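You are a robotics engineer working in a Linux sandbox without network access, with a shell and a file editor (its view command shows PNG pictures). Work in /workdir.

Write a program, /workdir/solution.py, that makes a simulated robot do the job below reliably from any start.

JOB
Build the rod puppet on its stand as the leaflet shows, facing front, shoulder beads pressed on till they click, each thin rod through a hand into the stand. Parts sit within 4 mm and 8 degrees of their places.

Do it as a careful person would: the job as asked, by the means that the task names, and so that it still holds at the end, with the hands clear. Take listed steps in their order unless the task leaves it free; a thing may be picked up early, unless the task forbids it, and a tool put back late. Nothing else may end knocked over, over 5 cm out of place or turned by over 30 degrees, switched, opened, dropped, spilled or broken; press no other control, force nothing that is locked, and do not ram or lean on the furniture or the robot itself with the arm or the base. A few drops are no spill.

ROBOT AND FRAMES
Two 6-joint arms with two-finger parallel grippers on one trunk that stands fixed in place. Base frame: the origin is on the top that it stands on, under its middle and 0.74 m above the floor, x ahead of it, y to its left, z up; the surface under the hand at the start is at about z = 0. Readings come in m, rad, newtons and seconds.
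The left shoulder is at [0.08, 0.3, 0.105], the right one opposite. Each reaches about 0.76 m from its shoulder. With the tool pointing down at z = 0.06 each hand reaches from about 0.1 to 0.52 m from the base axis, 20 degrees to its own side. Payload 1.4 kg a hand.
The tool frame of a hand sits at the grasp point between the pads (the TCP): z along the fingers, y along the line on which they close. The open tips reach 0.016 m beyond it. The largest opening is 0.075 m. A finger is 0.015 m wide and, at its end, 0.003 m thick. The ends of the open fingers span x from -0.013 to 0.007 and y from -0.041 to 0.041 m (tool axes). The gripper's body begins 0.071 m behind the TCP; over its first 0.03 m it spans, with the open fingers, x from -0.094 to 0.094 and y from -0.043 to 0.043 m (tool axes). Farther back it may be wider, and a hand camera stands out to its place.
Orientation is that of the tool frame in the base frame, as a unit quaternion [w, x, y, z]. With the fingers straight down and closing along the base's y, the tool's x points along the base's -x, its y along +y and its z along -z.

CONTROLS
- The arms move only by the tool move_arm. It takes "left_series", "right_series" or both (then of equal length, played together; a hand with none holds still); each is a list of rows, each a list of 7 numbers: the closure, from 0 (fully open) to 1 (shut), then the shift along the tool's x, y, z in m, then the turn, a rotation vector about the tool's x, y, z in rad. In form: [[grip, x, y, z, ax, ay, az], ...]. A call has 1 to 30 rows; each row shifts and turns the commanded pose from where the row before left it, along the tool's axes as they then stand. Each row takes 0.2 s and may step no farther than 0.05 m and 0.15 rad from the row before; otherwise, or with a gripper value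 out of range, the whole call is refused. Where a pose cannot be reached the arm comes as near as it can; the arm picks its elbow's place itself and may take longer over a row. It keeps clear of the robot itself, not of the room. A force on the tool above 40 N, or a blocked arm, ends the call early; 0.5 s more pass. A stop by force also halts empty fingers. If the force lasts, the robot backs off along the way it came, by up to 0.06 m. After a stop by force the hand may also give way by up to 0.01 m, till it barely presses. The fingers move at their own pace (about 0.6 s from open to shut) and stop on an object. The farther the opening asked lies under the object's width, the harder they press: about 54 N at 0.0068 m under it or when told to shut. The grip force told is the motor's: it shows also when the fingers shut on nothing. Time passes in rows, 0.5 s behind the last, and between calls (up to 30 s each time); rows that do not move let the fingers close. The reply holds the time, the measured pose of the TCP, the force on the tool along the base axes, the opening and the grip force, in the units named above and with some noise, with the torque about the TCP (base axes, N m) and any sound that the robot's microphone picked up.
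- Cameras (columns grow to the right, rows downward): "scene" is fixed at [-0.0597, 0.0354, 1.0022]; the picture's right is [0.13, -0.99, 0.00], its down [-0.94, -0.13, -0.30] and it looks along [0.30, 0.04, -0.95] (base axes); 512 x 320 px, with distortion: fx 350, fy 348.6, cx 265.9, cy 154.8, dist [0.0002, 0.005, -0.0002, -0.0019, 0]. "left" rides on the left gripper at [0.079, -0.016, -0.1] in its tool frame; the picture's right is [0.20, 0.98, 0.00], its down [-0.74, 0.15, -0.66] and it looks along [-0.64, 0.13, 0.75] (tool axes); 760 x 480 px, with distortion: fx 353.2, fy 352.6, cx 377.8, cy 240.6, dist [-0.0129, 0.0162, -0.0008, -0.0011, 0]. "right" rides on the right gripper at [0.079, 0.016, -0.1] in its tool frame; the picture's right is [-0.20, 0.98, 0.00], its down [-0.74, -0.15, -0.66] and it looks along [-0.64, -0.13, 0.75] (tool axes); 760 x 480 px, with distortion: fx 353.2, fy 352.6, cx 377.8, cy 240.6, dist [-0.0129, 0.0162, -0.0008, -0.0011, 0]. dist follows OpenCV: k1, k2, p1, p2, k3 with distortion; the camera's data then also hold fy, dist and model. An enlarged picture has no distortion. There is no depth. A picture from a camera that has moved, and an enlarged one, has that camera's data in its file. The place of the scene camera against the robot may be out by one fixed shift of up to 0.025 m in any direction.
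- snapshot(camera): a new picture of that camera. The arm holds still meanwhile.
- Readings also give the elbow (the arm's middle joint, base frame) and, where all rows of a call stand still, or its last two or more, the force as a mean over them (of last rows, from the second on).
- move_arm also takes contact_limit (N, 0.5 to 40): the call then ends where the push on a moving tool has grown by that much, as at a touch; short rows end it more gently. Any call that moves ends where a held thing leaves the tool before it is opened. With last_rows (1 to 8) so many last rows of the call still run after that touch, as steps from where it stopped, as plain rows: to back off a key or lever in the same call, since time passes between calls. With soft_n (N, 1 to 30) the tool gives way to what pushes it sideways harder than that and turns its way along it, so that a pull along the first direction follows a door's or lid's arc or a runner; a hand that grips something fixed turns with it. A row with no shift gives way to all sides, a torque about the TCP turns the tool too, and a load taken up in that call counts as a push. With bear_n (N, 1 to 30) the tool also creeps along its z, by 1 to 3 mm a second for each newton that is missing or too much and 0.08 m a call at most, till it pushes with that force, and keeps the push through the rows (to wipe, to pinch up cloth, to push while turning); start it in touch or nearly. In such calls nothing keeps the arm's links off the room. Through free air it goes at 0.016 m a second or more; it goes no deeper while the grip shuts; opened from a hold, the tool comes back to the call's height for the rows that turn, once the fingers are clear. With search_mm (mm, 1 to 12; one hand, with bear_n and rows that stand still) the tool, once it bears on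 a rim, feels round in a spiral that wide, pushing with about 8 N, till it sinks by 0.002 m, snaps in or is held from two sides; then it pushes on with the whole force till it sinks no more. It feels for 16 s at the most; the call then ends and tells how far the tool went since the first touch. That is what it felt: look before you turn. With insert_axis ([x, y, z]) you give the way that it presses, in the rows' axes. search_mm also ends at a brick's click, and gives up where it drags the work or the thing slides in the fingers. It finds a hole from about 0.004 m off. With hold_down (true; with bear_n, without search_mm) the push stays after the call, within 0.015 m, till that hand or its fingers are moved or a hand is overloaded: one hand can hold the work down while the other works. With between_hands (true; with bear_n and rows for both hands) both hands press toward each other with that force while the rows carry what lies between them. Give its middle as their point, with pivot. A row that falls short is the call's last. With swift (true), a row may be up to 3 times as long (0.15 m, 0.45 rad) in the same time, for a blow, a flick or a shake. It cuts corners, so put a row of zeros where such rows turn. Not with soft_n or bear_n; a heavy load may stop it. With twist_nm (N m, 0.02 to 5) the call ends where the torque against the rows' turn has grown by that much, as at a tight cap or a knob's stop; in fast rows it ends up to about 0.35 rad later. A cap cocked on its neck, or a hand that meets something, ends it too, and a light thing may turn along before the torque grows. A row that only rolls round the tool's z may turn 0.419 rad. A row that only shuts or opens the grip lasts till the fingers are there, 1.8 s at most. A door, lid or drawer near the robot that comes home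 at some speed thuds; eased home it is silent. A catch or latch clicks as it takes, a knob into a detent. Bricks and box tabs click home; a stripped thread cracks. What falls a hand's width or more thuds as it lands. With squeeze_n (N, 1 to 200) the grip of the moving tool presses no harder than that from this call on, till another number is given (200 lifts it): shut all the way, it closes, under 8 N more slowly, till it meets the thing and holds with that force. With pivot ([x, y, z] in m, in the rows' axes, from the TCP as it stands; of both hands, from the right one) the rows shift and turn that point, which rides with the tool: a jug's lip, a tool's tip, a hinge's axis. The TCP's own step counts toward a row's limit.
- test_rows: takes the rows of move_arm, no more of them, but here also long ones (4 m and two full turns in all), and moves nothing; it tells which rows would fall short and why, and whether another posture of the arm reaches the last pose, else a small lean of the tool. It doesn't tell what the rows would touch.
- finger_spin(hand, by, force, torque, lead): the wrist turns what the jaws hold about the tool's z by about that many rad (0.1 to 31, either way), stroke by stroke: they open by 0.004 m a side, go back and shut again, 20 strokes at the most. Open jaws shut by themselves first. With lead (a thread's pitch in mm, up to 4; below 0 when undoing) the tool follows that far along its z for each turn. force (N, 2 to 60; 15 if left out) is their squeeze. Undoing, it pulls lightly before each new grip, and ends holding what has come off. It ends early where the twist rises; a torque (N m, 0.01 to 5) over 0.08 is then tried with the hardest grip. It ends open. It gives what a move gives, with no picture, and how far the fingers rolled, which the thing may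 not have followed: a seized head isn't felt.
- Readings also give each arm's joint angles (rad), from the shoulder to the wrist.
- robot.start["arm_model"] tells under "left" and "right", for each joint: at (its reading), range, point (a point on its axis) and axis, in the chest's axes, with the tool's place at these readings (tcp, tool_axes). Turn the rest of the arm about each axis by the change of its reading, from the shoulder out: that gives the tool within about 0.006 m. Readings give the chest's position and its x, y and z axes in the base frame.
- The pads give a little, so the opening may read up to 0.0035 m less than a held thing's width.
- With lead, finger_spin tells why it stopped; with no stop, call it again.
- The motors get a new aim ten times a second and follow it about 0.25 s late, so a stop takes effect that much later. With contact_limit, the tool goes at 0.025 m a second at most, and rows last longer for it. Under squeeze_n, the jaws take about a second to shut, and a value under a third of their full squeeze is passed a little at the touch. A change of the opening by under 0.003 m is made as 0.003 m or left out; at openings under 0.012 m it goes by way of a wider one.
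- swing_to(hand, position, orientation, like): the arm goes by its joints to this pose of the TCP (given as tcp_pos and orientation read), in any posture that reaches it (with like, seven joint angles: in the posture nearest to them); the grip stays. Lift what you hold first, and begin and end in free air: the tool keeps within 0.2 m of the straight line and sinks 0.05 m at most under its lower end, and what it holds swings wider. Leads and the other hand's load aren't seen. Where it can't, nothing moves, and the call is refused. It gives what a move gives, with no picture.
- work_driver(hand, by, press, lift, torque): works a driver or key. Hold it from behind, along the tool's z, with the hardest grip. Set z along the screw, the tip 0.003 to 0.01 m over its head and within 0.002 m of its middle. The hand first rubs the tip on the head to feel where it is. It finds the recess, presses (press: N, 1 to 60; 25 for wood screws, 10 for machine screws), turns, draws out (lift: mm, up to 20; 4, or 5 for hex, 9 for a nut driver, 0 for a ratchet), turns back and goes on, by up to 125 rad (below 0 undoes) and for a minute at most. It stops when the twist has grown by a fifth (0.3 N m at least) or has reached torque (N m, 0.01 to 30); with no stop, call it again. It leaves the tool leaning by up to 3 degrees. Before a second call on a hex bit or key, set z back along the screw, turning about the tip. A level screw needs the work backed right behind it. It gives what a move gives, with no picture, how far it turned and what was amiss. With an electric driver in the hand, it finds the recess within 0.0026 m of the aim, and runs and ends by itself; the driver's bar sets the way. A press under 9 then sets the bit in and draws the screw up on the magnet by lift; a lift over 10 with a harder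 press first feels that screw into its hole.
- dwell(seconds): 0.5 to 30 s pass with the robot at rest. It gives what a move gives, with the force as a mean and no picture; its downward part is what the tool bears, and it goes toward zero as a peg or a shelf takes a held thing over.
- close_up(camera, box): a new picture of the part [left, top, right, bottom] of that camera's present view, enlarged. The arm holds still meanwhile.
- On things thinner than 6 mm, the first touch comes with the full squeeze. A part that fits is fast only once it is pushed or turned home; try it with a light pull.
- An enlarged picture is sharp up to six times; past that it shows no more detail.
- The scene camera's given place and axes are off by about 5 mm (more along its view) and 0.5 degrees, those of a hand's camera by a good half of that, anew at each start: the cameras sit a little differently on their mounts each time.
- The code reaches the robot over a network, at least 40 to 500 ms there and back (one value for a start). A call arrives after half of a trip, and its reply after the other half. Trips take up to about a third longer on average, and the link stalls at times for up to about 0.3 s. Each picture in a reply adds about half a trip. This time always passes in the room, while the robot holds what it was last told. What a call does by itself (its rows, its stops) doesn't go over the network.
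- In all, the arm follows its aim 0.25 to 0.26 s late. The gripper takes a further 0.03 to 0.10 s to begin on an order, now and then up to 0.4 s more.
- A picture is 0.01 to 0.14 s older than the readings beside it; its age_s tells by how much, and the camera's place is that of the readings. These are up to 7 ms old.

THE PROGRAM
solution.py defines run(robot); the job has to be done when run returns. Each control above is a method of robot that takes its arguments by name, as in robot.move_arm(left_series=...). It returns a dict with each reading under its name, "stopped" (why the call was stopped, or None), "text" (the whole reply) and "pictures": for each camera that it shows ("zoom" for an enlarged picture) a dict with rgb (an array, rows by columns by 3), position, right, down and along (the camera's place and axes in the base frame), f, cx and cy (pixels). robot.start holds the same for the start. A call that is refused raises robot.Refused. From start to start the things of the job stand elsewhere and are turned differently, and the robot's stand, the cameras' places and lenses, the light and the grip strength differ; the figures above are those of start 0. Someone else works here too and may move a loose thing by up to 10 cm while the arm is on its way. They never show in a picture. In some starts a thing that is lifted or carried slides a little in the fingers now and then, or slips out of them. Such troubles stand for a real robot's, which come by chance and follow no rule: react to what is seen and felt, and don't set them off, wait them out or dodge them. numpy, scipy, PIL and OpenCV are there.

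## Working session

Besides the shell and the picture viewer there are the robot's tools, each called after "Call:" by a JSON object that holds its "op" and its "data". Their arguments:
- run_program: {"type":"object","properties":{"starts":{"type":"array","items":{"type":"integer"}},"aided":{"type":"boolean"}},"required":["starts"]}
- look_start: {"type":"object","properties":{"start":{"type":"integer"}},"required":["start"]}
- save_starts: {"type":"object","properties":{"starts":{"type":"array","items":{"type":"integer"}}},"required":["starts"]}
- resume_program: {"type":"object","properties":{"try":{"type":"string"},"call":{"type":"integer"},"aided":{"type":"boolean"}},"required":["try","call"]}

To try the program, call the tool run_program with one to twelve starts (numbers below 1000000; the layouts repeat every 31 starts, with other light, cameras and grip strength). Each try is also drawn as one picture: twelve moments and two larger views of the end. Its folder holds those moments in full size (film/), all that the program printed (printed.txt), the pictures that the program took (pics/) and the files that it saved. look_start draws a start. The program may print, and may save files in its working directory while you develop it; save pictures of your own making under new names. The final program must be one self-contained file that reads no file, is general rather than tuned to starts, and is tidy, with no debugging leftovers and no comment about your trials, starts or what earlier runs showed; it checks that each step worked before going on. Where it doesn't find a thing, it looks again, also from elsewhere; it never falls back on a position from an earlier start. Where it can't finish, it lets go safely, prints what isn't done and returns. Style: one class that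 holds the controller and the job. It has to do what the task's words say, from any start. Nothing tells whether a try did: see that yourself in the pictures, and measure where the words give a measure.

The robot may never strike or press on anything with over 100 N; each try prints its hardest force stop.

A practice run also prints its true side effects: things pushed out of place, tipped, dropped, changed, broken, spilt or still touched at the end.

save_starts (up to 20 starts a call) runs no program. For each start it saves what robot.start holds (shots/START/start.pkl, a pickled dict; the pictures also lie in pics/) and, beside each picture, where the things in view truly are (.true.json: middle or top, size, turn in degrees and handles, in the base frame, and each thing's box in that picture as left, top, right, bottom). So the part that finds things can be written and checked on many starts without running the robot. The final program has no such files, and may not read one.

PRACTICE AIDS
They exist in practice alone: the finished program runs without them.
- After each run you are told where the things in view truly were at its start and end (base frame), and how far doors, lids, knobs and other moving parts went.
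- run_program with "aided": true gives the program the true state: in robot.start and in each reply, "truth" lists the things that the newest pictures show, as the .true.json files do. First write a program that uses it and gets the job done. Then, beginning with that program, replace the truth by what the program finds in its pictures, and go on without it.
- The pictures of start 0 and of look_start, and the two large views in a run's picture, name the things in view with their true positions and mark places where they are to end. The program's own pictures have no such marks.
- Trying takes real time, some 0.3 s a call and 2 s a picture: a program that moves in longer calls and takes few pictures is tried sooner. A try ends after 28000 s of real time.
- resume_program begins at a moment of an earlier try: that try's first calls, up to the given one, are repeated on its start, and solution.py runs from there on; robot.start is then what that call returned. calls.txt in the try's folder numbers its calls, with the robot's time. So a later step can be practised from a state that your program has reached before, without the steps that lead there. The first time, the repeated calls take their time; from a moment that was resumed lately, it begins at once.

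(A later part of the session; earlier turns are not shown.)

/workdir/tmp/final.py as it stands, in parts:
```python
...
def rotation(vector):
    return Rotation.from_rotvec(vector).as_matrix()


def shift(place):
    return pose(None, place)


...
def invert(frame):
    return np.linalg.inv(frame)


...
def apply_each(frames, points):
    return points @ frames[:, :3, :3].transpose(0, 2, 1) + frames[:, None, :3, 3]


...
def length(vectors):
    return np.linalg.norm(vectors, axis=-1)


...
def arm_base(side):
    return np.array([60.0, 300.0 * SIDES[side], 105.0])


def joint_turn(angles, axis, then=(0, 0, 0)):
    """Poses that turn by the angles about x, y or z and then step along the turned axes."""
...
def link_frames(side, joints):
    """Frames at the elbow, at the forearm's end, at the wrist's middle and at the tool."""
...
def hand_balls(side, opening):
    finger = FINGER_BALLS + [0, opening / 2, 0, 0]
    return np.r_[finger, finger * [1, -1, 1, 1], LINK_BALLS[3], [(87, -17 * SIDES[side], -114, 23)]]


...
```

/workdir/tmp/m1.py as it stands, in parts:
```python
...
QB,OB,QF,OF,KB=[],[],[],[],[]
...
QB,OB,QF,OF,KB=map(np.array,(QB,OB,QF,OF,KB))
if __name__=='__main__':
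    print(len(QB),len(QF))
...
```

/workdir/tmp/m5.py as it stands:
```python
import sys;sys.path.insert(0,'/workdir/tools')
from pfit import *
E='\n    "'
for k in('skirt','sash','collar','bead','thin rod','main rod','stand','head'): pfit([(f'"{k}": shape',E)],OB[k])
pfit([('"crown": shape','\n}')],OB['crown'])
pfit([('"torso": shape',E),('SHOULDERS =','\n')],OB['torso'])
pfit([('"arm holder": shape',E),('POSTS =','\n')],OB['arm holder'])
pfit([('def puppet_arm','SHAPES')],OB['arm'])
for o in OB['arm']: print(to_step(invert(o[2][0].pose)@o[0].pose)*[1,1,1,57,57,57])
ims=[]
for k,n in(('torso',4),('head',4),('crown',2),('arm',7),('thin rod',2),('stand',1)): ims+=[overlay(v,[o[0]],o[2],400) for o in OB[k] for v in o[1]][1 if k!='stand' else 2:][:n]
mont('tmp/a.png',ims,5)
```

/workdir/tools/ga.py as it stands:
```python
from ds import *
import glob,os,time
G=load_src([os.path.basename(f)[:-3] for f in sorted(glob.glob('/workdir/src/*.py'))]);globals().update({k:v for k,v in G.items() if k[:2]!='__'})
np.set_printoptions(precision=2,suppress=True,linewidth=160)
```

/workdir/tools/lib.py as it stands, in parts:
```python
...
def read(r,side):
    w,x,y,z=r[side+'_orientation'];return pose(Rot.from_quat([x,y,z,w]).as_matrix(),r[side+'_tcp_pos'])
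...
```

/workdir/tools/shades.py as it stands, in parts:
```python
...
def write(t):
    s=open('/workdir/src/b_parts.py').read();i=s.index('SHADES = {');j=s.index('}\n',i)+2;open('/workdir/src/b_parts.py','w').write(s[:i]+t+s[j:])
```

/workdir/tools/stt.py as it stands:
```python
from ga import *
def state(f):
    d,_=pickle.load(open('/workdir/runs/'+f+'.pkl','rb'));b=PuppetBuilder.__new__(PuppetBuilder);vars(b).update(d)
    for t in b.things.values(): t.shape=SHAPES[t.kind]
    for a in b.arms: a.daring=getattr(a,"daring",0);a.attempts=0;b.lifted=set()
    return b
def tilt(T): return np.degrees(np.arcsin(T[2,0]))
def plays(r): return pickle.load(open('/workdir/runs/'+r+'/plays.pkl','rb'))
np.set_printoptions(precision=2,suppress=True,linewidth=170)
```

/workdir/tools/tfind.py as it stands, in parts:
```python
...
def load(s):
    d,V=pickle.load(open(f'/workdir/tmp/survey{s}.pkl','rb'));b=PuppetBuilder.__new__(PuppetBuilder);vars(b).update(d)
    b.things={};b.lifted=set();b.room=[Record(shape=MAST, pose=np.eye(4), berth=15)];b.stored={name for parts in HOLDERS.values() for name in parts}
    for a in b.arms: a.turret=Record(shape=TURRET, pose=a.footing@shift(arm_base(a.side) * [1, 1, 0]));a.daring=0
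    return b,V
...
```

View /workdir/tmp/m.jpg

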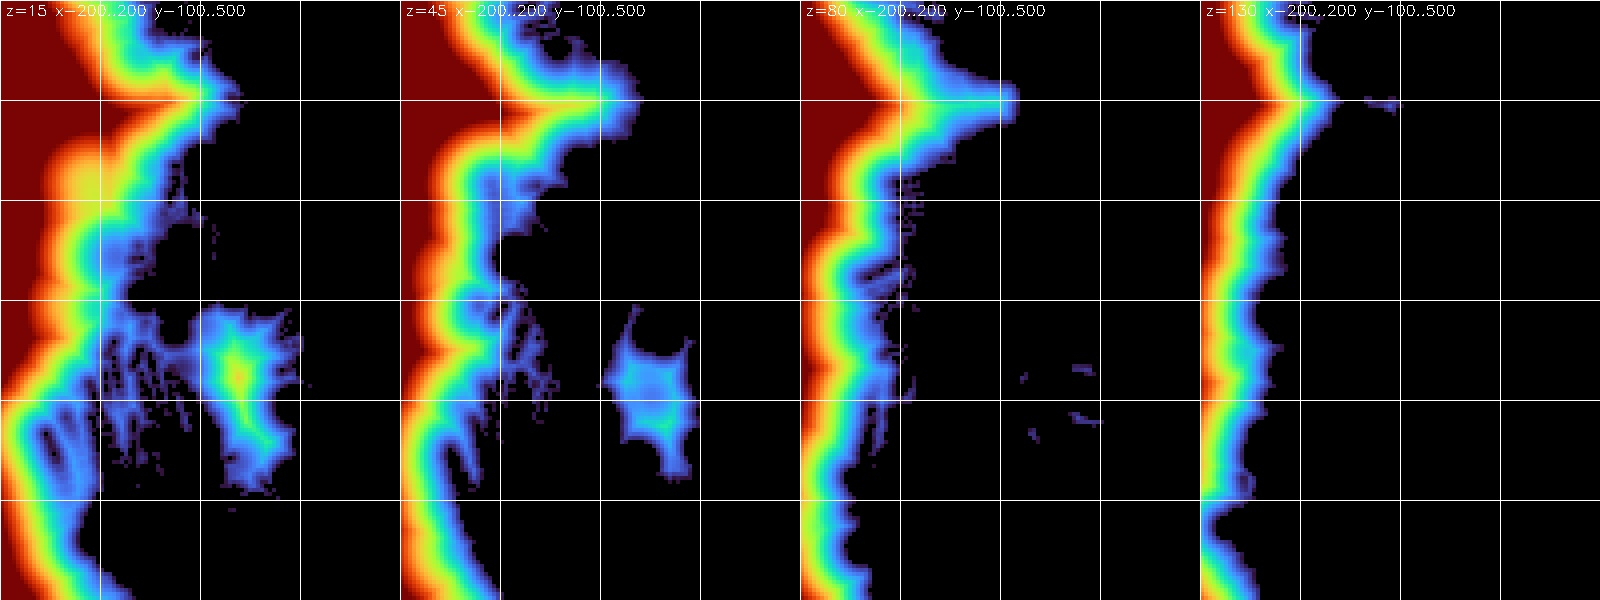

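```bash
cd /workdir; export OPENBLAS_NUM_THREADS=1; for k in 16 23; do grep -E "SETBACK|TEXT|STOPPED|plan (collar|head)" runs/024_start$k/log.txt | grep -v snap | cut -c1-4,10-170 | head -9; done; cat > tmp/m2.py <<'E'
import sys;sys.path.insert(0,'/workdir/tmp')
from m1 import *
rng=np.random.default_rng(int(sys.argv[1]))
def frames(Q):
    e,f,w,t=link_frames('left',Q);base=np.tile(np.eye(4),(len(Q),1,1));tur=shift(arm_base('left')*[1,1,0])@joint_turn(Q[:,0],2)
    return np.stack([np.linalg.inv(x)@t for x in (base,tur,e)],1)
FB,FF=frames(QB),frames(QF)
# boxes: frame, centre, half, radius
BX=[(0,(60,300,19),(10,70,19),20),(0,(60,300,60),(10,10,40),20),(0,(0,0,15),(15,15,15),20),(0,(0,0,300),(5,5,300),5),(1,(10,0,100),(10,10,10),20),(2,(0,0,-132),(3,3,132),25),(2,(0,0,-250),(3,10,3),25)]
bf=np.array([b[0] for b in BX]);P={'bc':np.array([b[1] for b in BX],float),'bh':np.array([b[2] for b in BX],float),'br':np.array([b[3] for b in BX],float)}
K=28
P['c']=np.c_[rng.uniform(-80,30,K),rng.uniform(0,35,K),np.linspace(10,-180,K)];P['c'][:6,0]*=.2;P['r']=np.full(K,22.);P['o']=np.zeros(K)
def gaps(F,O,P):
    c=np.repeat(P['c'][None],len(F),0);c[...,1]+=np.outer(O/75,P['o']);c=np.concatenate([c,c*[1,-1,1]],1)
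    R=F[:,bf];L=c[:,None]@R[...,:3,:3].transpose(0,1,3,2)+R[:,:,None,:3,3]-P['bc'][:,None]
    E=np.maximum(np.abs(L)-P['bh'][:,None],0);d=length(E)+1e-9
    return d-P['br'][:,None]-np.tile(P['r'],2),L,E,d,R
if __name__=='__main__':
  M={k:0*v for k,v in P.items()};V={k:0*v for k,v in P.items()};N=5000
  for it in range(N):
    a,b_=rng.integers(len(QB),size=200),rng.integers(len(QF),size=100);F=np.r_[FB[a],FF[b_]];O=np.r_[OB[a],OF[b_]]
    g,L,E,d,R=gaps(F,O,P);gm=g.min((1,2));T=4*(1-it/N)**2+0.1;w=np.exp(-(g-gm[:,None,None])/T);w/=w.sum((1,2),keepdims=True)
    e=np.r_[gm[:200],np.minimum(gm[200:],0)];dl=np.tanh(e/2);W=w*dl[:,None,None]
    n=E/d[...,None]*W[...,None];gl=n*np.sign(L);gc=(gl@R[...,:3,:3]).sum(1);gc=gc[:,:K]+gc[:,K:]*[1,-1,1]
    G_={'bc':-gl.sum((0,2)),'bh':-n.sum((0,2)),'br':-W.sum((0,2)),'c':gc.sum(0),'r':-W.sum((0,1)).reshape(2,-1).sum(0),'o':(gc[...,1]*O[:,None]/75).sum(0)}
    for k in P:
        M[k]=.9*M[k]+.1*G_[k];V[k]=.99*V[k]+.01*G_[k]**2;P[k]=P[k]-0.5*(1-it/N+.02)*M[k]/(np.sqrt(V[k])+1e-3)
    P['bh']=np.maximum(P['bh'],0)
    if it%1000==999: print(it,np.percentile(gm[:200],[2,10,50,90,98]),flush=True)
  g=np.concatenate([gaps(FB[s],OB[s],P)[0] for s in np.array_split(np.arange(len(QB)),20)]);gm=g.min((1,2));am=g.reshape(len(g),-1).argmin(1)
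  for k in (53,115): print(k,np.percentile(gm[KB==k],[.2,1,10,50,90,99,99.8]))
  for j in range(len(bf)): print(bf[j],P['bc'][j].round(),P['bh'][j].round(),P['br'][j].round(),(am//(2*K)==j).sum())
  for i in np.argsort(-P['c'][:,2]):
    if (am%K==i).sum()>15: print(P['c'][i].round(),P['r'][i].round(),P['o'][i].round(),(am%K==i).sum())
  pickle.dump(P,open('/workdir/tmp/P%s.pkl'%sys.argv[1],'wb'))
E
python tmp/m2.py 0
```

```text
  51 TEXT right hand out of reach, approached as far as the arm can: row 1 (row 1: the arm would meet the robot's body; short by 0.024 m and 0.052 rad)
 300 SETBACK pick Missing the torso is not where it was
 551 plan collar right tilt -42 w34 cost 4.7 at(-108 50 0)  
 552 SETBACK pick NoWay the right arm finds no clear way
 553 plan collar right tilt -42 w34 cost 4.7 at(-108 50 0)  
 557 TEXT right hand out of reach, approached as far as the arm can: row 15 (row 15: the arm would meet the robot's body; short by 0.032 m and 0.087 rad)
 557 SETBACK pick Setback the right arm was stopped
 561 plan collar right tilt -42 w34 cost 4.7 at(-108 50 0)  
 565 TEXT right hand out of reach, approached as far as the arm can: row 11 (row 11: the arm would meet the robot's body; short by 0.023 m and 0.07 rad)
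 136 SETBACK measure Setback the main rod is not seen
 140 SETBACK measure Setback the main rod is not seen
 144 SETBACK measure Setback the main rod is not seen
 594 plan collar right tilt -42 w34 cost 4.0 at(98 12 -0)  
 638 plan head left tilt -12 w10 cost 11.2 at(-104 29 -0) spot(251 41) 
 642 TEXT left hand out of reach, approached as far as the arm can: row 19 (row 19: the arm would meet the robot's body; short by 0.025 m and 0.105 rad)
 642 SETBACK pick Setback the left arm was stopped
 646 plan head left tilt -24 w10 cost 11.2 at(-104 29 -0) spot(239 6) 
 650 TEXT left hand out of reach, approached as far as the arm can: row 6 (row 6: the arm would meet the robot's body; short by 0.023 m and 0.087 rad)
999 [-0.08 -0.08 -0.02  0.04  0.21]
1999 [-0.   -0.    0.01  0.02  0.03]
2999 [-0.03 -0.02 -0.01 -0.    0.  ]
3999 [-0. -0. -0.  0.  0.]
4999 [-0. -0.  0.  0.  0.]
53 [-0. -0. -0. -0.  0.  0.  0.]
115 [-0. -0. -0.  0.  0.  0.  0.]
0 [ 53. 328.  36.] [ 29. 100.  23.] -8.0 99
0 [ 64. 309.  63.] [ 0.  0. 41.] -8.0 0
0 [ 13. -68.  14.] [19. 88. 10.] -12.0 0
0 [ 63. -37. 290.] [ 68. 134. 310.] -8.0 1559
1 [ 60.  -2. 112.] [62. 58. 68.] -8.0 4917
2 [  32.   15. -138.] [ 34.  17. 139.] -8.0 5
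2 [  -2.   28. -246.] [ 0.  0. 13.] -9.0 0
[-23.  15. -59.] 8.0 5.0 20
[-88.  61. -68.] 8.0 4.0 82
[-38.  60. -70.] 8.0 1.0 2937
[ 68.  23. -77.] 8.0 3.0 3157
[ 10.  78. -82.] 8.0 20.0 247
[  86.   18. -123.] 8.0 -0.0 109
[  20.   41. -127.] 8.0 12.0 16
```

```bash
cd /workdir; export OPENBLAS_NUM_THREADS=1; sed -i "s/    P\['bh'\]=np.maximum(P\['bh'\],0)/    P['bh']=np.maximum(P['bh'],0);P['br']=np.maximum(P['br'],5);P['r']=np.maximum(P['r'],15)/; s/np.minimum(gm\[200:\],0)/np.minimum(gm[200:]-2,0)/" tmp/m2.py; (python tmp/m2.py 0 > tmp/o0 &  python tmp/m2.py 1 > tmp/o1; wait); tail -n +5 tmp/o0;  tail -n +5 tmp/o1
```

```text
4999 [-16.13  -6.96  -0.24   5.93  20.53]
53 [-22.65 -16.97  -4.99  -0.03   4.16  13.04  19.72]
115 [-20.   -17.35 -10.05  -0.04  14.41  45.99  51.04]
0 [ 60. 298.  43.] [13. 86.  0.] 20.0 1890
0 [ 59. 298.  64.] [16. 10. 42.] 5.0 45
0 [  40. -102.   49.] [  0. 133.   0.] 5.0 1141
0 [ -2.   9. 301.] [  0.   0. 299.] 5.0 509
1 [ 30.  -1. 107.] [25.  8. 12.] 5.0 2039
2 [   2.   26. -132.] [  5.   0. 132.] 21.0 579
2 [  17.   21. -225.] [20.  0. 24.] 5.0 377
[ 1. 37.  6.] 15.0 0.0 868
[-32.  44. -22.] 15.0 0.0 426
[  2.  46. -30.] 15.0 0.0 914
[-68.  34. -31.] 15.0 0.0 207
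[-57.  56. -53.] 15.0 -1.0 216
[  1.  54. -54.] 15.0 1.0 412
[ 15.   0. -55.] 15.0 0.0 64
[-22.  56. -60.] 15.0 -1.0 113
[-86.  57. -66.] 15.0 2.0 382
[ -7.  55. -70.] 15.0 2.0 194
[-28.  57. -71.] 15.0 1.0 246
[  1.  55. -71.] 15.0 0.0 509
[-58.  56. -72.] 15.0 0.0 190
[  1.  46. -77.] 15.0 -4.0 87
[ 17.   9. -91.] 15.0 -17.0 33
[   2.   24. -102.] 16.0 -25.0 19
[  86.   22. -117.] 15.0 -0.0 1011
[ -57.   -9. -118.] 32.0 4.0 17
[  87.  -22. -118.] 15.0 0.0 538
[ -22.   17. -119.] 15.0 11.0 16
[-101.    0. -142.] 15.0 -0.0 35
[ -90.   50. -154.] 15.0 -23.0 46
4999 [-12.97  -4.76   0.58   6.26  23.81]
53 [-21.41 -16.66  -4.87   0.09   4.49  11.77  18.34]
115 [-20.03 -17.89 -10.56  -0.01  13.79  43.4   50.88]
0 [ 60. 298.  43.] [13. 86.  0.] 18.0 1897
0 [ 59. 297.  65.] [14.  9. 43.] 5.0 48
0 [  38. -102.   51.] [  0. 131.   0.] 5.0 1163
0 [ -4.   7. 300.] [  0.   0. 300.] 5.0 490
1 [ 26.  -0. 106.] [27.  8. 11.] 5.0 2054
2 [   3.   27. -132.] [  3.   0. 132.] 20.0 521
2 [  16.   22. -223.] [19.  0. 25.] 5.0 407
[ 2. 39.  6.] 15.0 -0.0 782
[-28.  41. -17.] 15.0 1.0 342
[  2.  46. -26.] 15.0 0.0 819
[-68.  37. -30.] 15.0 -2.0 191
[-43.  50. -39.] 15.0 1.0 215
[  2.  55. -50.] 15.0 1.0 520
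[  5.   1. -54.] 16.0 -3.0 16
[-56.  60. -58.] 15.0 -2.0 186
[-87.  27. -64.] 15.0 2.0 57
[-87.  59. -66.] 15.0 2.0 381
[-23.  59. -68.] 15.0 1.0 319
[ -1.  52. -70.] 19.0 1.0 797
[-54.  57. -74.] 15.0 0.0 172
[ 60.  -0. -81.] 15.0 0.0 210
[  88.   23. -119.] 15.0 -1.0 1407
[ -76.   11. -120.] 27.0 -7.0 28
[  20.   18. -127.] 15.0 -18.0 41
[ -79.   68. -195.] 15.0 -13.0 60
```

```bash
cd /workdir; export OPENBLAS_NUM_THREADS=1; cat > tmp/m3.py <<'E'
import sys;sys.path.insert(0,'/workdir/tools')
from stt import *
D=pickle.load(open('/workdir/tmp/D.pkl','rb'))
B,Fr=[],[]
for d in D:
    P=d['path'];s=SIDES[d['side']]
    if d['row']==99: Fr+=[(*P[i],s,d['k']) for i in (30,26,22,18,14)]
    elif d['row']>8 and 'body' in d['why']:
        r=d['row'];back=np.clip(d['sh'][0]/d['st'][0],0.2,2.5)
        if r-back>8: B.append((*(P[r]-back*(P[r]-P[r-1])),s,d['k']))
        if r-6>=8: Fr.append((*P[r-6],s,d['k']))
B,Fr=np.array(B),np.array(Fr)
def frames(A):
    Q,s=A[:,:6],A[:,6];e,f,w,t=link_frames('left',Q);I=np.tile(np.eye(4),(len(Q),1,1))
    own=shift((60,300,0))@I;mast=I.copy();mast[s<0,1,3]=600
    cam=t*np.c_[s*0+1,s,s*0+1,s*0+1][:,None,:]
    return np.stack([np.linalg.inv(x) for x in (own,mast,own@joint_turn(Q[:,0],2),e)],1),np.stack([t,cam,w,f],1)
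if __name__=='__main__':
  rng=np.random.default_rng(int(sys.argv[1]))
  FB,FF=frames(B),frames(Fr)
  BX=[(0,(0,0,10),(25,90,10),5),(0,(0,0,40),(20,20,20),5),(0,(0,0,30),(10,60,20),5),(1,(0,0,10),(35,35,10),5),(1,(0,0,35),(20,20,20),5),(1,(0,0,300),(3,3,300),5),(2,(20,0,100),(15,10,10),5),(2,(0,0,80),(15,10,10),5),(3,(0,0,-132),(3,20,132),20),(3,(0,0,-250),(10,20,10),15)]
  bf=np.array([b[0] for b in BX]);P={'bc':np.array([b[1] for b in BX],float),'bh':np.array([b[2] for b in BX],float),'br':np.array([b[3] for b in BX],float)}
  H=[(0,x,y*s,z,r) for s in(-1,1) for x,y,z,r in[(1,38,12,12),(2,42,-8,12),(-25,42,-10,12),(2,47,-30,12),(-45,47,-28,12),(2,55,-52,12),(-60,55,-48,12),(-88,57,-62,12),(-58,57,-66,12),(-28,57,-62,12),(1,55,-68,12),(0,30,-85,12),(-88,30,-85,12)]]
  H+=[(0,-44,0,-115,35),(0,-44,0,-150,35),(0,-44,0,-185,35),(0,-85,0,-105,20),(1,87,-20,-118,16),(1,87,0,-118,14),(1,50,0,-120,14),(1,15,0,-124,14),(2,-25,0,0,35),(2,-15,0,-35,35),(3,0,0,0,35),(3,-8,0,-50,35),(3,-20,0,-105,35),(3,-33,0,-160,35)]
  H=np.array(H,float);hf=H[:,0].astype(int);P['c']=H[:,1:4]+rng.normal(size=(len(H),3))*3;P['r']=H[:,4].copy();K=len(H)
  def gaps(F,P):
    A=F[1][:,hf];c=(A[...,:3,:3]@P['c'][:,:,None])[...,0]+A[...,:3,3]
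    R=F[0][:,bf];L=c[:,None]@R[...,:3,:3].transpose(0,1,3,2)+R[:,:,None,:3,3]-P['bc'][:,None]
    E=np.maximum(np.abs(L)-P['bh'][:,None],0);d=length(E)+1e-9
    return d-P['br'][:,None]-P['r'],L,E,d,R,A
  M={k:0*v for k,v in P.items()};V={k:0*v for k,v in P.items()};N=7000
  for it in range(N):
    a,b_=rng.integers(len(B),size=200),rng.integers(len(Fr),size=100);F=[np.r_[x[a],y[b_]] for x,y in zip(FB,FF)]
    g,L,E,d,R,A=gaps(F,P);gm=g.min((1,2));T=4*(1-it/N)**2+0.1;w=np.exp(-(g-gm[:,None,None])/T);w/=w.sum((1,2),keepdims=True)
    e=np.r_[gm[:200],np.minimum(gm[200:]-2,0)];dl=np.tanh(e/3);W=w*dl[:,None,None]
    n=E/d[...,None]*W[...,None];gl=n*np.sign(L);gc=((gl@R[...,:3,:3]).sum(1)[:,:,None]@A[...,:3,:3])[:,:,0].sum(0)
    G_={'bc':-gl.sum((0,2)),'bh':-n.sum((0,2)),'br':-W.sum((0,2)),'c':gc,'r':-W.sum((0,1))}
    for k in P:
        M[k]=.9*M[k]+.1*G_[k];V[k]=.99*V[k]+.01*G_[k]**2;P[k]=P[k]-0.4*(1-it/N+.02)*M[k]/(np.sqrt(V[k])+1e-1)
    P['bh']=np.maximum(P['bh'],0);P['br']=np.maximum(P['br'],3);P['r']=np.maximum(P['r'],11)
  g=np.concatenate([gaps([x[s] for x in FB],P)[0] for s in np.array_split(np.arange(len(B)),20)]);gm=g.min((1,2));am=g.reshape(len(g),-1).argmin(1)
  for k in (53,115): print(k,np.percentile(gm[B[:,7]==k],[.2,1,10,50,90,99,99.8]))
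  for j in range(len(bf)): print(bf[j],P['bc'][j].round(),P['bh'][j].round(),P['br'][j].round(),(am//K==j).sum(),(am//K==j).any() and np.percentile(gm[am//K==j],[5,95]))
  print('; '.join('%d %s r%d n%d'%(hf[i],P['c'][i].round().astype(int),P['r'][i],(am%K==i).sum()) for i in range(K)))
  pickle.dump((P,gm,am//K,am%K),open('/workdir/tmp/P%s.pkl'%sys.argv[1],'wb'))
E
(python tmp/m3.py 0 > tmp/o0 &  python tmp/m3.py 1 > tmp/o1; wait); cat tmp/o0; head -12 tmp/o1
```

```text
53 [-1.15 -0.25  0.21  0.45  0.72  1.28  1.47]
115 [-1.8  -1.05  0.08  0.83  1.46  1.59  1.59]
0 [-15.   0.  45.] [ 0. 91.  0.] 3.0 10 [-0.59  0.48]
0 [-0. -5. 49.] [23. 12. 16.] 5.0 2 [0.07 0.1 ]
0 [-9.  0. 23.] [ 2. 72. 12.] 5.0 2 [-0.07  0.01]
1 [-5.  0. 36.] [30. 13.  1.] 14.0 189 [-1.13  0.93]
1 [-5.  0. 50.] [ 7.  1. 32.] 18.0 182 [-1.15  0.98]
1 [-68.  -1. 300.] [  0.   0. 300.] 4.0 2 [-0.02  0.18]
2 [ 21.  -1. 116.] [16.  0.  1.] 4.0 0 False
2 [-1.  0. 80.] [14.  7.  9.] 3.0 0 False
3 [  -1.  -10. -133.] [  1.   2. 132.] 18.0 6193 [0.15 1.35]
3 [   3.   -2. -272.] [9. 0. 2.] 3.0 0 False
0 [  5 -41   7] r15 n38; 0 [  5 -44 -12] r16 n25; 0 [-17 -46 -23] r20 n20; 0 [  6 -53 -30] r14 n31; 0 [-42 -41 -32] r26 n8; 0 [ -4 -65 -59] r11 n1; 0 [-64 -46 -50] r27 n9; 0 [-86 -57 -63] r21 n24; 0 [-49 -52 -63] r26 n10; 0 [-22 -56 -60] r22 n8; 0 [ -5 -60 -60] r12 n0; 0 [  0 -41 -74] r11 n0; 0 [-91 -38 -62] r16 n6; 0 [ 1 43  6] r14 n25; 0 [ 9 48 -9] r11 n43; 0 [-15  40   0] r17 n38; 0 [-16  58 -33] r11 n2; 0 [-36  41 -33] r27 n25; 0 [ -7  52 -67] r11 n0; 0 [-69  49 -56] r27 n17; 0 [-86  56 -64] r21 n29; 0 [-50  61 -60] r15 n2; 0 [-25  56 -59] r23 n11; 0 [ 19  45 -66] r11 n2; 0 [ 13  38 -70] r13 n0; 0 [-80  30 -75] r27 n8; 0 [ -47   -1 -113] r23 n0; 0 [ -50    0 -157] r24 n0; 0 [ -43   -1 -183] r31 n1; 0 [ -85  -12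 -101] r22 n2; 1 [  31  -10 -144] r11 n1; 1 [  31  -10 -144] r11 n0; 1 [  13  -15 -109] r11 n0; 1 [   4    1 -110] r18 n0; 2 [-41  -3   4] r37 n2; 2 [-19  -3 -33] r35 n0; 3 [-7  2  0] r33 n0; 3 [ -8   1 -50] r34 n0; 3 [ -21   -2 -100] r37 n0; 3 [ -59    1 -218] r50 n6192
53 [-1.06 -0.16  0.21  0.43  0.69  1.25  1.43]
115 [-1.66 -0.93  0.11  0.83  1.43  1.57  1.58]
0 [-15.   2.  46.] [ 0. 91.  0.] 3.0 21 [-0.35  0.45]
0 [-2. -6. 52.] [24. 12. 13.] 5.0 1 [-0.05 -0.05]
0 [-10. -16.  33.] [ 2. 68.  6.] 3.0 1 [0.08 0.08]
1 [-5.  0. 35.] [30. 12.  0.] 14.0 173 [-1.26  0.96]
1 [-4.  0. 51.] [ 6.  1. 31.] 18.0 156 [-0.76  0.99]
1 [-67.  -1. 300.] [  0.   0. 300.] 3.0 2 [-0.15  0.  ]
2 [ 22.  -2. 107.] [14.  0.  7.] 3.0 0 False
2 [-1. -1. 80.] [14.  6.  9.] 3.0 0 False
3 [  -1.   -8. -134.] [  1.   0. 133.] 16.0 6226 [0.15 1.31]
3 [   4.   -3. -274.] [8. 0. 5.] 3.0 0 False
```

```bash
cd /workdir; export OPENBLAS_NUM_THREADS=1; sed -i "s/return d-P\['br'\]\[:,None\]-P\['r'\],L/return d-P['br'][:,None]-P['r']+500*np.outer(bf==3,hf>=3),L/" tmp/m3.py; (python tmp/m3.py 0 > tmp/o0 &  python tmp/m3.py 1 > tmp/o1; wait); cat tmp/o0; head -12 tmp/o1
```

```text
53 [-15.59  -9.5   -2.63   0.03   2.73   5.44   8.59]
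115 [-22.28 -14.98  -3.63   0.38   6.87  41.01  54.28]
0 [ 1. -0. 46.] [ 17. 104.   8.] 3.0 1139 [-3.6   3.35]
0 [-10.  -1.  49.] [24. 23. 18.] 5.0 4 [-1.43  2.  ]
0 [ 0. -0. 44.] [34. 89. 10.] 3.0 725 [-4.31  3.56]
1 [-8.  0. 35.] [27. 11.  0.] 31.0 686 [-3.99  4.1 ]
1 [ 3. -0. 54.] [ 0.  3. 34.] 26.0 502 [-4.06  6.01]
1 [-11.  -0. 300.] [  0.   7. 300.] 3.0 479 [-13.15  31.99]
2 [ 19.   0. 104.] [14.  1. 14.] 26.0 257 [-2.26  2.41]
2 [  8.  -0. 103.] [23.  2.  2.] 34.0 1741 [-2.72  2.73]
3 [   0.    0. -133.] [  0.  29. 133.] 21.0 588 [-7.51  4.41]
3 [  15.   -0. -238.] [21. 20. 25.] 4.0 459 [-3.54  4.64]
0 [  1 -37   8] r11 n373; 0 [  1 -43 -21] r11 n245; 0 [-20 -39  -8] r11 n107; 0 [  2 -49 -35] r11 n258; 0 [-37 -38 -34] r19 n121; 0 [  1 -54 -51] r11 n130; 0 [-65 -47 -53] r18 n114; 0 [-90 -58 -63] r11 n229; 0 [-50 -54 -67] r15 n140; 0 [-25 -57 -66] r12 n143; 0 [  1 -58 -64] r11 n427; 0 [ -2 -39 -73] r12 n18; 0 [-92 -22 -70] r11 n32; 0 [ 0 36  6] r12 n300; 0 [  2  40 -13] r11 n196; 0 [-22  40 -10] r11 n122; 0 [  1  46 -29] r11 n222; 0 [-37  47 -30] r11 n118; 0 [  1  52 -46] r12 n228; 0 [-66  56 -51] r11 n98; 0 [-88  58 -63] r11 n174; 0 [-53  58 -67] r11 n138; 0 [-25  56 -68] r13 n149; 0 [  2  58 -64] r11 n428; 0 [ -2  40 -75] r12 n33; 0 [-88  45 -57] r11 n59; 0 [ -65    6 -103] r29 n12; 0 [ -44    1 -136] r32 n12; 0 [ -34   -4 -176] r25 n3; 0 [-86 -11 -90] r20 n21; 1 [  88  -22 -111] r15 n908; 1 [  83   -8 -120] r11 n412; 1 [  74  -17 -100] r15 n300; 1 [  39  -11 -117] r12 n40; 2 [-80  -8  12] r13 n29; 2 [-24   6 -29] r37 n0; 3 [-58   1  20] r43 n27; 3 [ 23  35 -65] r37 n32; 3 [-39 -18 -90] r41 n9; 3 [   3    0 -233] r116 n173
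53 [-15.37  -8.38  -2.64   0.03   2.74   5.78   9.75]
115 [-18.95 -13.1   -3.52   0.41   7.87  41.44  54.11]
0 [ 1. -0. 46.] [ 17. 103.   7.] 3.0 1131 [-3.55  3.42]
0 [-9. -2. 45.] [19. 37. 19.] 9.0 9 [-2.56  1.79]
0 [ 0. -0. 44.] [33. 88. 10.] 3.0 737 [-4.32  3.48]
1 [-8.  0. 35.] [27. 12.  0.] 29.0 694 [-3.95  3.96]
1 [ 1.  0. 53.] [ 0.  1. 35.] 26.0 502 [-4.51  5.68]
1 [ -8.  -2. 300.] [  0.   0. 300.] 3.0 468 [-12.08  33.69]
2 [ 23.   0. 103.] [18.  4.  3.] 23.0 830 [-2.7   2.64]
2 [ 12.  -1. 102.] [27.  9.  9.] 22.0 311 [-3.37  3.88]
3 [   2.    0. -133.] [  0.  30. 133.] 18.0 482 [-7.49  4.11]
3 [   6.   -0. -244.] [ 5.  4. 24.] 31.0 1416 [-3.17  3.49]
```

```bash
cd /workdir; export OPENBLAS_NUM_THREADS=1; python - <<'E'
import cv2,glob,numpy as np,json
ims=[]
for k in (115,16,23,5):
    f=sorted(glob.glob('runs/024_start%d/film/*'%k));im=cv2.imread(f[1]);ims.append(cv2.resize(im,(760,475)))
    j=sorted(glob.glob('runs/024_start%d/pics/*scene.json'%k));print(k,json.load(open(j[0]))['position'] if j else None)
cv2.imwrite('tmp/m.jpg',np.vstack([np.hstack(ims[:2]),np.hstack(ims[2:])]))
E
```

```text
115 [0.0905, 0.3654, 1.0519]
16 [0.0587, -0.1226, 1.0898]
23 [-0.1521, -0.1646, 1.0427]
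5 [0.1264, -0.2424, 1.1018]
```

View /workdir/tmp/m.jpg

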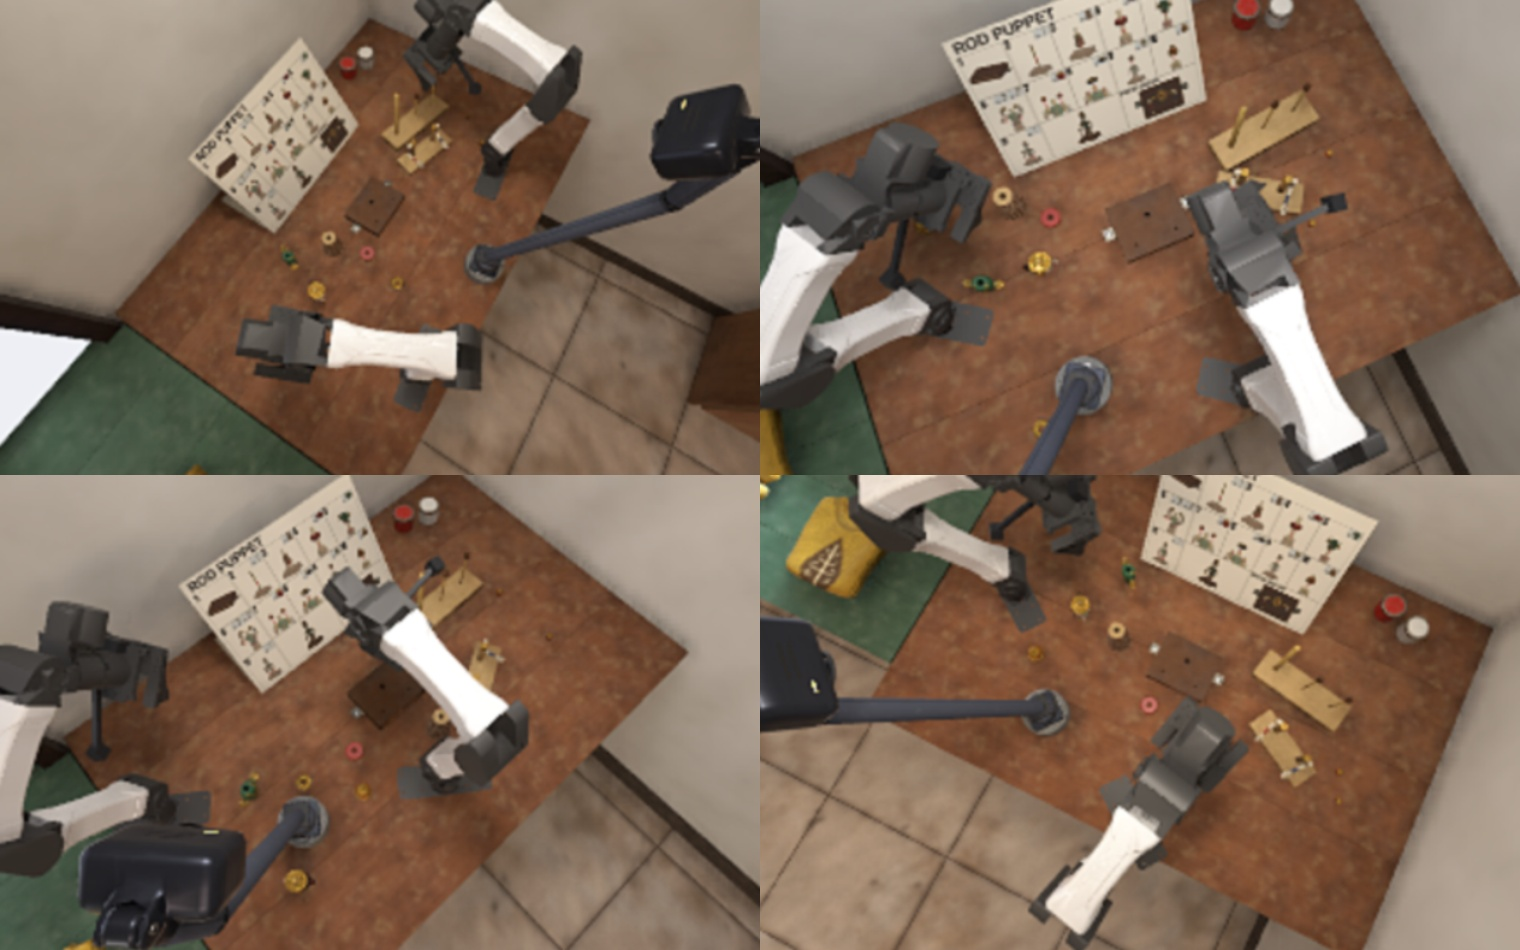

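```bash
cd /workdir; export OPENBLAS_NUM_THREADS=1; python - <<'E'
import cv2,glob,numpy as np,json
for k,P in ((115,[(485,263),(495,260),(580,232),(670,203),(735,168),(690,130),(655,130)]),(5,[(1045,712-475),(1035,712-475),(940,711-475),(835,712-475)])):
    j=json.load(open(sorted(glob.glob('runs/024_start%d/pics/*scene.json'%k))[0]))
    for p in P:
        u,v=np.array(p)*512/760;d=np.array(j['along'])+(u-j['cx'])/j['f']*np.array(j['right'])+(v-j['cy'])/j['f']*np.array(j['down']);o=np.array(j['position'])*1000
        print(k,p,(o-d*o[1]/d[1]).round())
E
```

```text
115 (485, 263) [-13.   0.  25.]
115 (495, 260) [-29.   0.  73.]
115 (580, 232) [-118.    0.  367.]
115 (670, 203) [-172.    0.  538.]
115 (735, 168) [-180.    0.  642.]
115 (690, 130) [-107.    0.  676.]
115 (655, 130) [-79.   0. 660.]
5 (1045, 237) [-487.    0. 1590.]
5 (1035, 237) [-490.    0. 1600.]
5 (940, 236) [-530.    0. 1718.]
5 (835, 237) [-594.    0. 1927.]
```

```bash
cd /workdir; export OPENBLAS_NUM_THREADS=1; sed -i "s/own@joint_turn(Q\[:,0\],2),e)\]/own@joint_turn(Q[:,0],2),e,mast@pose(rotation([0,-0.295,0])))]/; s/(1,(0,0,300),(3,3,300),5)/(4,(0,0,150),(3,3,100),15),(4,(0,0,400),(3,3,150),15)/; s/(3,-33,0,-160,35)\]/(3,-33,0,-160,35),(2,-35,20,0,25),(2,-35,-20,0,25),(3,0,20,0,25),(3,0,-20,0,25),(2,10,0,-20,25)]/; s/500\*np.outer(bf==3,hf>=3)/500*np.outer((bf==3)|(bf==2)|(bf==0),hf>=3)/" tmp/m3.py; (python tmp/m3.py 0 > tmp/o0 &  python tmp/m3.py 1 > tmp/o1; wait); cat tmp/o0; head -13 tmp/o1
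```

```text
53 [-18.41  -7.46  -2.37   0.05   2.53   4.84   5.99]
115 [-9.76 -6.96 -2.37  0.47  4.13 27.13 38.35]
0 [ 1. -0. 46.] [ 16. 102.   6.] 3.0 1162 [-3.75  3.26]
0 [-9. -8. 50.] [23. 29. 14.] 5.0 6 [-1.91  2.1 ]
0 [-0. -0. 45.] [32. 86.  6.] 3.0 715 [-4.46  3.7 ]
1 [-8.  0. 35.] [27. 11.  0.] 27.0 646 [-3.78  3.24]
1 [-1.  0. 53.] [ 7.  5. 32.] 20.0 465 [-2.84  2.74]
4 [ 24.   0. 165.] [  5.   1. 133.] 10.0 365 [-4.69  6.44]
4 [ 99.   1. 476.] [101.   5.  74.] 3.0 201 [-4.79 31.6 ]
2 [ 20.  -0. 106.] [ 1. 35.  3.] 14.0 399 [-3.38  2.57]
2 [12. -4. 96.] [27.  4.  3.] 19.0 105 [-3.2   3.15]
3 [   6.   -1. -132.] [  7.  17. 132.] 9.0 38 [-3.37  3.26]
3 [   3.   -0. -246.] [ 1.  2. 25.] 35.0 2478 [-2.92  3.38]
0 [  1 -38   9] r13 n351; 0 [  1 -43 -20] r14 n263; 0 [-19 -39  -7] r14 n113; 0 [  3 -50 -34] r12 n259; 0 [-38 -38 -33] r23 n124; 0 [  1 -57 -52] r13 n205; 0 [-64 -48 -55] r22 n98; 0 [-87 -57 -60] r15 n193; 0 [-46 -46 -65] r25 n137; 0 [-21 -54 -64] r18 n129; 0 [  2 -59 -65] r12 n326; 0 [ -3 -44 -71] r15 n28; 0 [-78 -46 -64] r24 n95; 0 [ 4 38  9] r11 n202; 0 [  2  41 -14] r14 n248; 0 [-9 40  7] r12 n136; 0 [  1  48 -32] r14 n283; 0 [-27  39 -22] r19 n141; 0 [  2  57 -53] r13 n268; 0 [-49  39 -49] r28 n116; 0 [-85  56 -61] r17 n220; 0 [-58  54 -65] r17 n121; 0 [-27  50 -65] r22 n164; 0 [  3  59 -67] r11 n286; 0 [  0  40 -77] r12 n31; 0 [-82  47 -64] r21 n53; 0 [ -46    5 -116] r32 n8; 0 [ -33   -9 -141] r22 n4; 0 [ -20   -9 -183] r14 n1; 0 [-76  -8 -84] r32 n36; 1 [  87  -20 -112] r20 n988; 1 [  81   -8 -122] r12 n210; 1 [  79  -18 -103] r19 n423; 1 [  29   -9 -113] r15 n24; 2 [-32 -20  23] r11 n1; 2 [  7   0 -12] r11 n0; 3 [  0   1 -14] r11 n0; 3 [ 19  -7 -67] r11 n0; 3 [ -11    4 -111] r20 n0; 3 [ -32    1 -225] r127 n233; 2 [-90  17  20] r11 n27; 2 [-89 -14  33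] r11 n31; 3 [  0   1 -14] r11 n0; 3 [  0   1 -14] r11 n0; 2 [ 30 -13 -19] r22 n4
53 [-17.94  -7.87  -2.48   0.03   2.55   5.01   7.72]
115 [-9.72 -6.8  -2.47  0.54  4.65 24.89 38.92]
0 [ 2. -0. 46.] [ 16. 103.   7.] 3.0 1123 [-3.77  3.4 ]
0 [-27.   0.  44.] [ 0. 86.  5.] 10.0 261 [-2.92  3.04]
0 [18. -0. 45.] [15. 86.  8.] 3.0 478 [-4.57  3.92]
1 [-5.  0. 35.] [26. 12.  0.] 28.0 651 [-3.8   3.13]
1 [-3. -0. 54.] [10.  5. 32.] 21.0 453 [-2.79  3.2 ]
4 [ 25.   0. 143.] [  8.   3. 124.] 8.0 399 [-5.32 12.17]
4 [ 86.  -0. 472.] [88. 24. 78.] 3.0 178 [-4.3  29.35]
2 [ 27.  -1. 100.] [21.  7.  0.] 16.0 423 [-2.67  2.27]
2 [15. -4. 91.] [30.  6.  4.] 13.0 88 [-3.68  3.67]
3 [  -0.    0. -133.] [  0.  28. 133.] 20.0 433 [-7.54  4.  ]
3 [   2.   -0. -244.] [ 2.  1. 24.] 37.0 2093 [-2.97  3.27]
```

```bash
cd /workdir; export OPENBLAS_NUM_THREADS=1; cat > tmp/m4.py <<'E'
import sys;sys.path.insert(0,'/workdir/tmp')
from m3 import *
def prep(A):
    out=[]
    for side,s in SIDES.items():
        Q=A[A[:,6]==s];e,f,w,t=link_frames(side,Q[:,:6]);H=hand_balls(side,75);H=H[np.r_[[i for i in range(2*len(FINGER_BALLS)) if (lambda b:b[0]>7.4-b[3] or b[0]<=FINGER_BALLS[FINGER_BALLS[:,2]==b[2],0].min()+.01)(H[i])],np.arange(2*len(FINGER_BALLS),len(H))]]
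        C=np.concatenate([apply_each(t,H[:,:3]),apply_each(w,LINK_BALLS[2][:,:3]),apply_each(f,LINK_BALLS[1][-2:,:3])],1);r=np.r_[H[:,3],LINK_BALLS[2][:,3],LINK_BALLS[1][-2:,3]]
        out.append((C,apply_each(invert(e),C),Q[:,7]))
    return [np.concatenate(x).astype(np.float32) for x in zip(*out)],r,len(H)
(C,E,k),r,nh=prep(B);(CF,EF,kf),_,_=prep(Fr[::3])
def rb(L,lo,hi): return length(L-np.clip(L,np.float32(lo),np.float32(hi)))
def zones(p,C,E):
    rr=np.float32(r*p[0]);rr[nh-1]=p[1];rr[nh:]=r[nh:]*p[20];A=C.copy();A[...,1]=np.abs(A[...,1])
    return np.stack([(rb(A,(60-p[2],300-p[3],-99),(60+p[2],300+p[3],p[4]))-rr).min(1)-p[5],
      (rb(E[:,:nh],(0,-p[6],-p[7]),(0,p[6],0))-rr[:nh]).min(1)-p[8],
      (rb(C,(-p[9],-p[10],-99),(p[11],p[10],p[12]))-rr).min(1)-p[13],
      (rb(C@np.float32(rotation([0,-p[14]/100,0])),(p[15],0,0),(p[15],0,600))-rr).min(1)-p[16],
      (rb(C,(p[17],0,0),(p[17],0,p[18]))-rr).min(1)-p[19]],1)
def err(p): return np.r_[zones(p,C,E).min(1),np.minimum(zones(p,CF,EF).min(1),0)]
p=np.array([1,16,15,80,35,25,5,270,40,35,12,20,35,35,20,10,25,0,85,35,.7])
if sys.argv[1]=='1':
    _e=err
    def err(p): p=p.copy();p[0]=1;p[6]=0;return _e(p)
p=least_squares(err,p,loss='soft_l1',f_scale=2,diff_step=None,jac=lambda p:np.array([(err(p+d)-err(p-d))/2/d.sum() for d in np.diag(np.r_[.02,np.full(19,.3),.02])]).T,max_nfev=14,x_scale=np.r_[.05,np.ones(19),.05]).x
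if sys.argv[1]=='1': p[0]=1;p[6]=0
print(p.round(1));Z=zones(p,C,E)
for j in range(5): print(j,(Z.argmin(1)==j).sum(),np.percentile(np.r_[0,Z.min(1)[Z.argmin(1)==j]],[0,1,10,50,90,99,100]))
E
(python tmp/m4.py 0 > tmp/o0 &  python tmp/m4.py 1 > tmp/o1; wait); cat tmp/o0 tmp/o1
```

```text
[  0.9  11.8  14.   87.1  43.8  26.5  -0.4 273.1  47.8  35.   12.1  18.9  35.4  35.5  24.2  12.9  24.4   0.2  82.8  35.6   0.9]
0 2064 [-28.5  -18.12  -6.56   0.24   4.71   9.79  20.85]
1 3060 [-45.67 -20.56  -9.3    0.58   5.36   9.65  12.33]
2 711 [-29.87 -11.53  -5.06   0.21   3.85   8.86  17.24]
3 309 [-29.29 -20.13  -6.65   0.32   6.68  21.75  23.51]
4 436 [-16.61 -11.45  -4.41   0.13   3.48  10.46  14.  ]
[  1.   11.8  52.4 118.4  76.6  -8.1   0.  271.8  47.  314.9   7.6  12.   32.8  42.9  32.3  28.7  22.4  -0.3  79.5  36.2   1.2]
0 2201 [-16.14  -9.14  -3.9    0.29   4.65   6.33  10.75]
1 2927 [-46.36 -20.6   -9.53   0.71   4.85   9.65  13.41]
2 709 [-29.29 -11.71  -5.61   0.26   3.26   6.57  12.55]
3 358 [-26.99 -18.91  -6.09   0.14   4.68  13.54  14.38]
4 385 [-25.19 -15.05  -4.17   0.13   3.25   4.86  11.37]
```

```bash
cd /workdir; export OPENBLAS_NUM_THREADS=1; python - <<'E'
s=open('/workdir/tmp/m4.py').read()
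a=s.index('def zones');s=s[:a]+'''
def zones(p,C,E):
    rr=np.float32(r);rr[nh-1]=13;rr[nh:]=-50;A=C.copy();A[...,1]=np.abs(A[...,1])
    return np.stack([(rb(A,(60-p[0],300-p[1],-99),(60+p[0],300+p[1],p[2]))-rr).min(1)-8,
      (rb(E,(0,0,-p[3]),(0,0,-p[4]))-rr).min(1)-p[5],
      (rb(E,(0,-p[6],-240),(0,p[6],0))-rr).min(1)-p[7],
      (rb(C,(-p[8],-p[9],-99),(p[10],p[9],p[11]))-rr).min(1)-p[12],
      (rb(C,(0,0,0),(0,0,p[13]))-rr).min(1)-p[14],
      (rb(C@np.float32(rotation([0,-p[15]/100,0])),(p[16],0,0),(p[16],0,600))-rr).min(1)-p[17]],1)
def err(p):
    e=np.r_[np.minimum(zones(p,C,E).min(1),25),np.minimum(zones(p,CF,EF).min(1),0)];return np.where(e>0,4*e,e)
p=np.array([38,104,62,272,222,48,25,32,35,10,16,35,39,81,36,30,22,24.])
p=least_squares(err,p,loss='soft_l1',f_scale=2,jac=lambda p:np.array([(err(p+d)-err(p-d))/.6 for d in np.eye(18)*.3]).T,max_nfev=10).x
print(p.round(1));Z=zones(p,C,E)
for j in range(6): print(j,(Z.argmin(1)==j).sum(),np.percentile(np.r_[0,Z.min(1)[Z.argmin(1)==j]],[0,1,10,50,90,99,100]))
'''
open('/workdir/tmp/m5.py','w').write(s)
E
python tmp/m5.py; cat tools/tplan3.py
```

```text
[  34.5  105.2   54.1  271.9  219.4   50.2   33.4   30.8 3606.9    3.1    4.8   32.1   52.7   80.4   37.9   34.4   31.9   24.2]
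0 2050 [-24.47 -15.49 -10.14  -3.69   1.46   5.22  33.55]
1 2723 [-49.53 -23.72 -12.17  -2.44   1.38   5.46  45.22]
2 355 [-30.22 -25.05 -16.29  -4.1    1.91   5.07   7.27]
3 763 [-30.5  -14.83  -8.37  -1.86   0.88   7.13  22.75]
4 353 [-21.01 -13.58  -6.31  -1.98   0.94  22.55  36.56]
5 336 [-28.65 -21.18  -7.9   -1.68   1.05  24.79  49.14]
"plan all steps offline from the first saved state of runs"
from stt import *
def show(p): return ' %s%d/%d:%.0f'%(p.arm.side[0],round(tilt(p.grip.tool)),p.grip.width,p.cost)
def turn(b,p):
    t=b.things[p.turn.name];o=' turn-%s%d'%(p.turn.name[:3],np.degrees(p.turn.heading-yaw_of(t.pose)))
    if p.turn.name in b.built: b.note_heading(p.turn.name,p.turn.heading)
    else: t.pose=p.turn.path[-1]
    return o
def settle(b,n):
    o='';t=b.things[n]
    while t.kind not in ROUND and abs(yaw_of(invert(t.pose)@b.seat_of(n)))>.01: p=b.plan_turn(n);o+=show(p)+turn(b,p)
    return o
for r in sys.argv[1:]:
    b=state(r+'/state_a_main_rod');o='';t0=time.time()
    for a in b.arms: a.joints=FOLDED+[0.7*SIDES[a.side],0,0,0,0,0]
    for n in STEPS:
        t=b.things[n];o+=' | '+n[:4]
        try:
            if n=='collar': o+=settle(b,'torso')
            for _ in range(3):
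                p=b.plan(n);o+=show(p)
                if p.turn: o+=turn(b,p);continue
                if p.spot is None:
                    f=b.fitting_strokes(p.arm,n,grip_table([tuple(p.grip)]));d=f.drops[0];o+=' drop%d'%d if d else '';t.pose=turned_to(b.seat_of(n),f.yaws[0]);break
                t.pose=p.spot
            b.built.append(n);b.stored.discard(n);o+=settle(b,n)
        except Setback as e: o+=' FAIL'
        t.pose=b.seat_of(n)
    print(r,'%.0fs'%(time.time()-t0),'|'.join(x for x in o.split('|')[1:] if len(x.split())>2 or 'FAIL' in x or float(x.split(':')[-1].split()[0])>8),flush=True)
```

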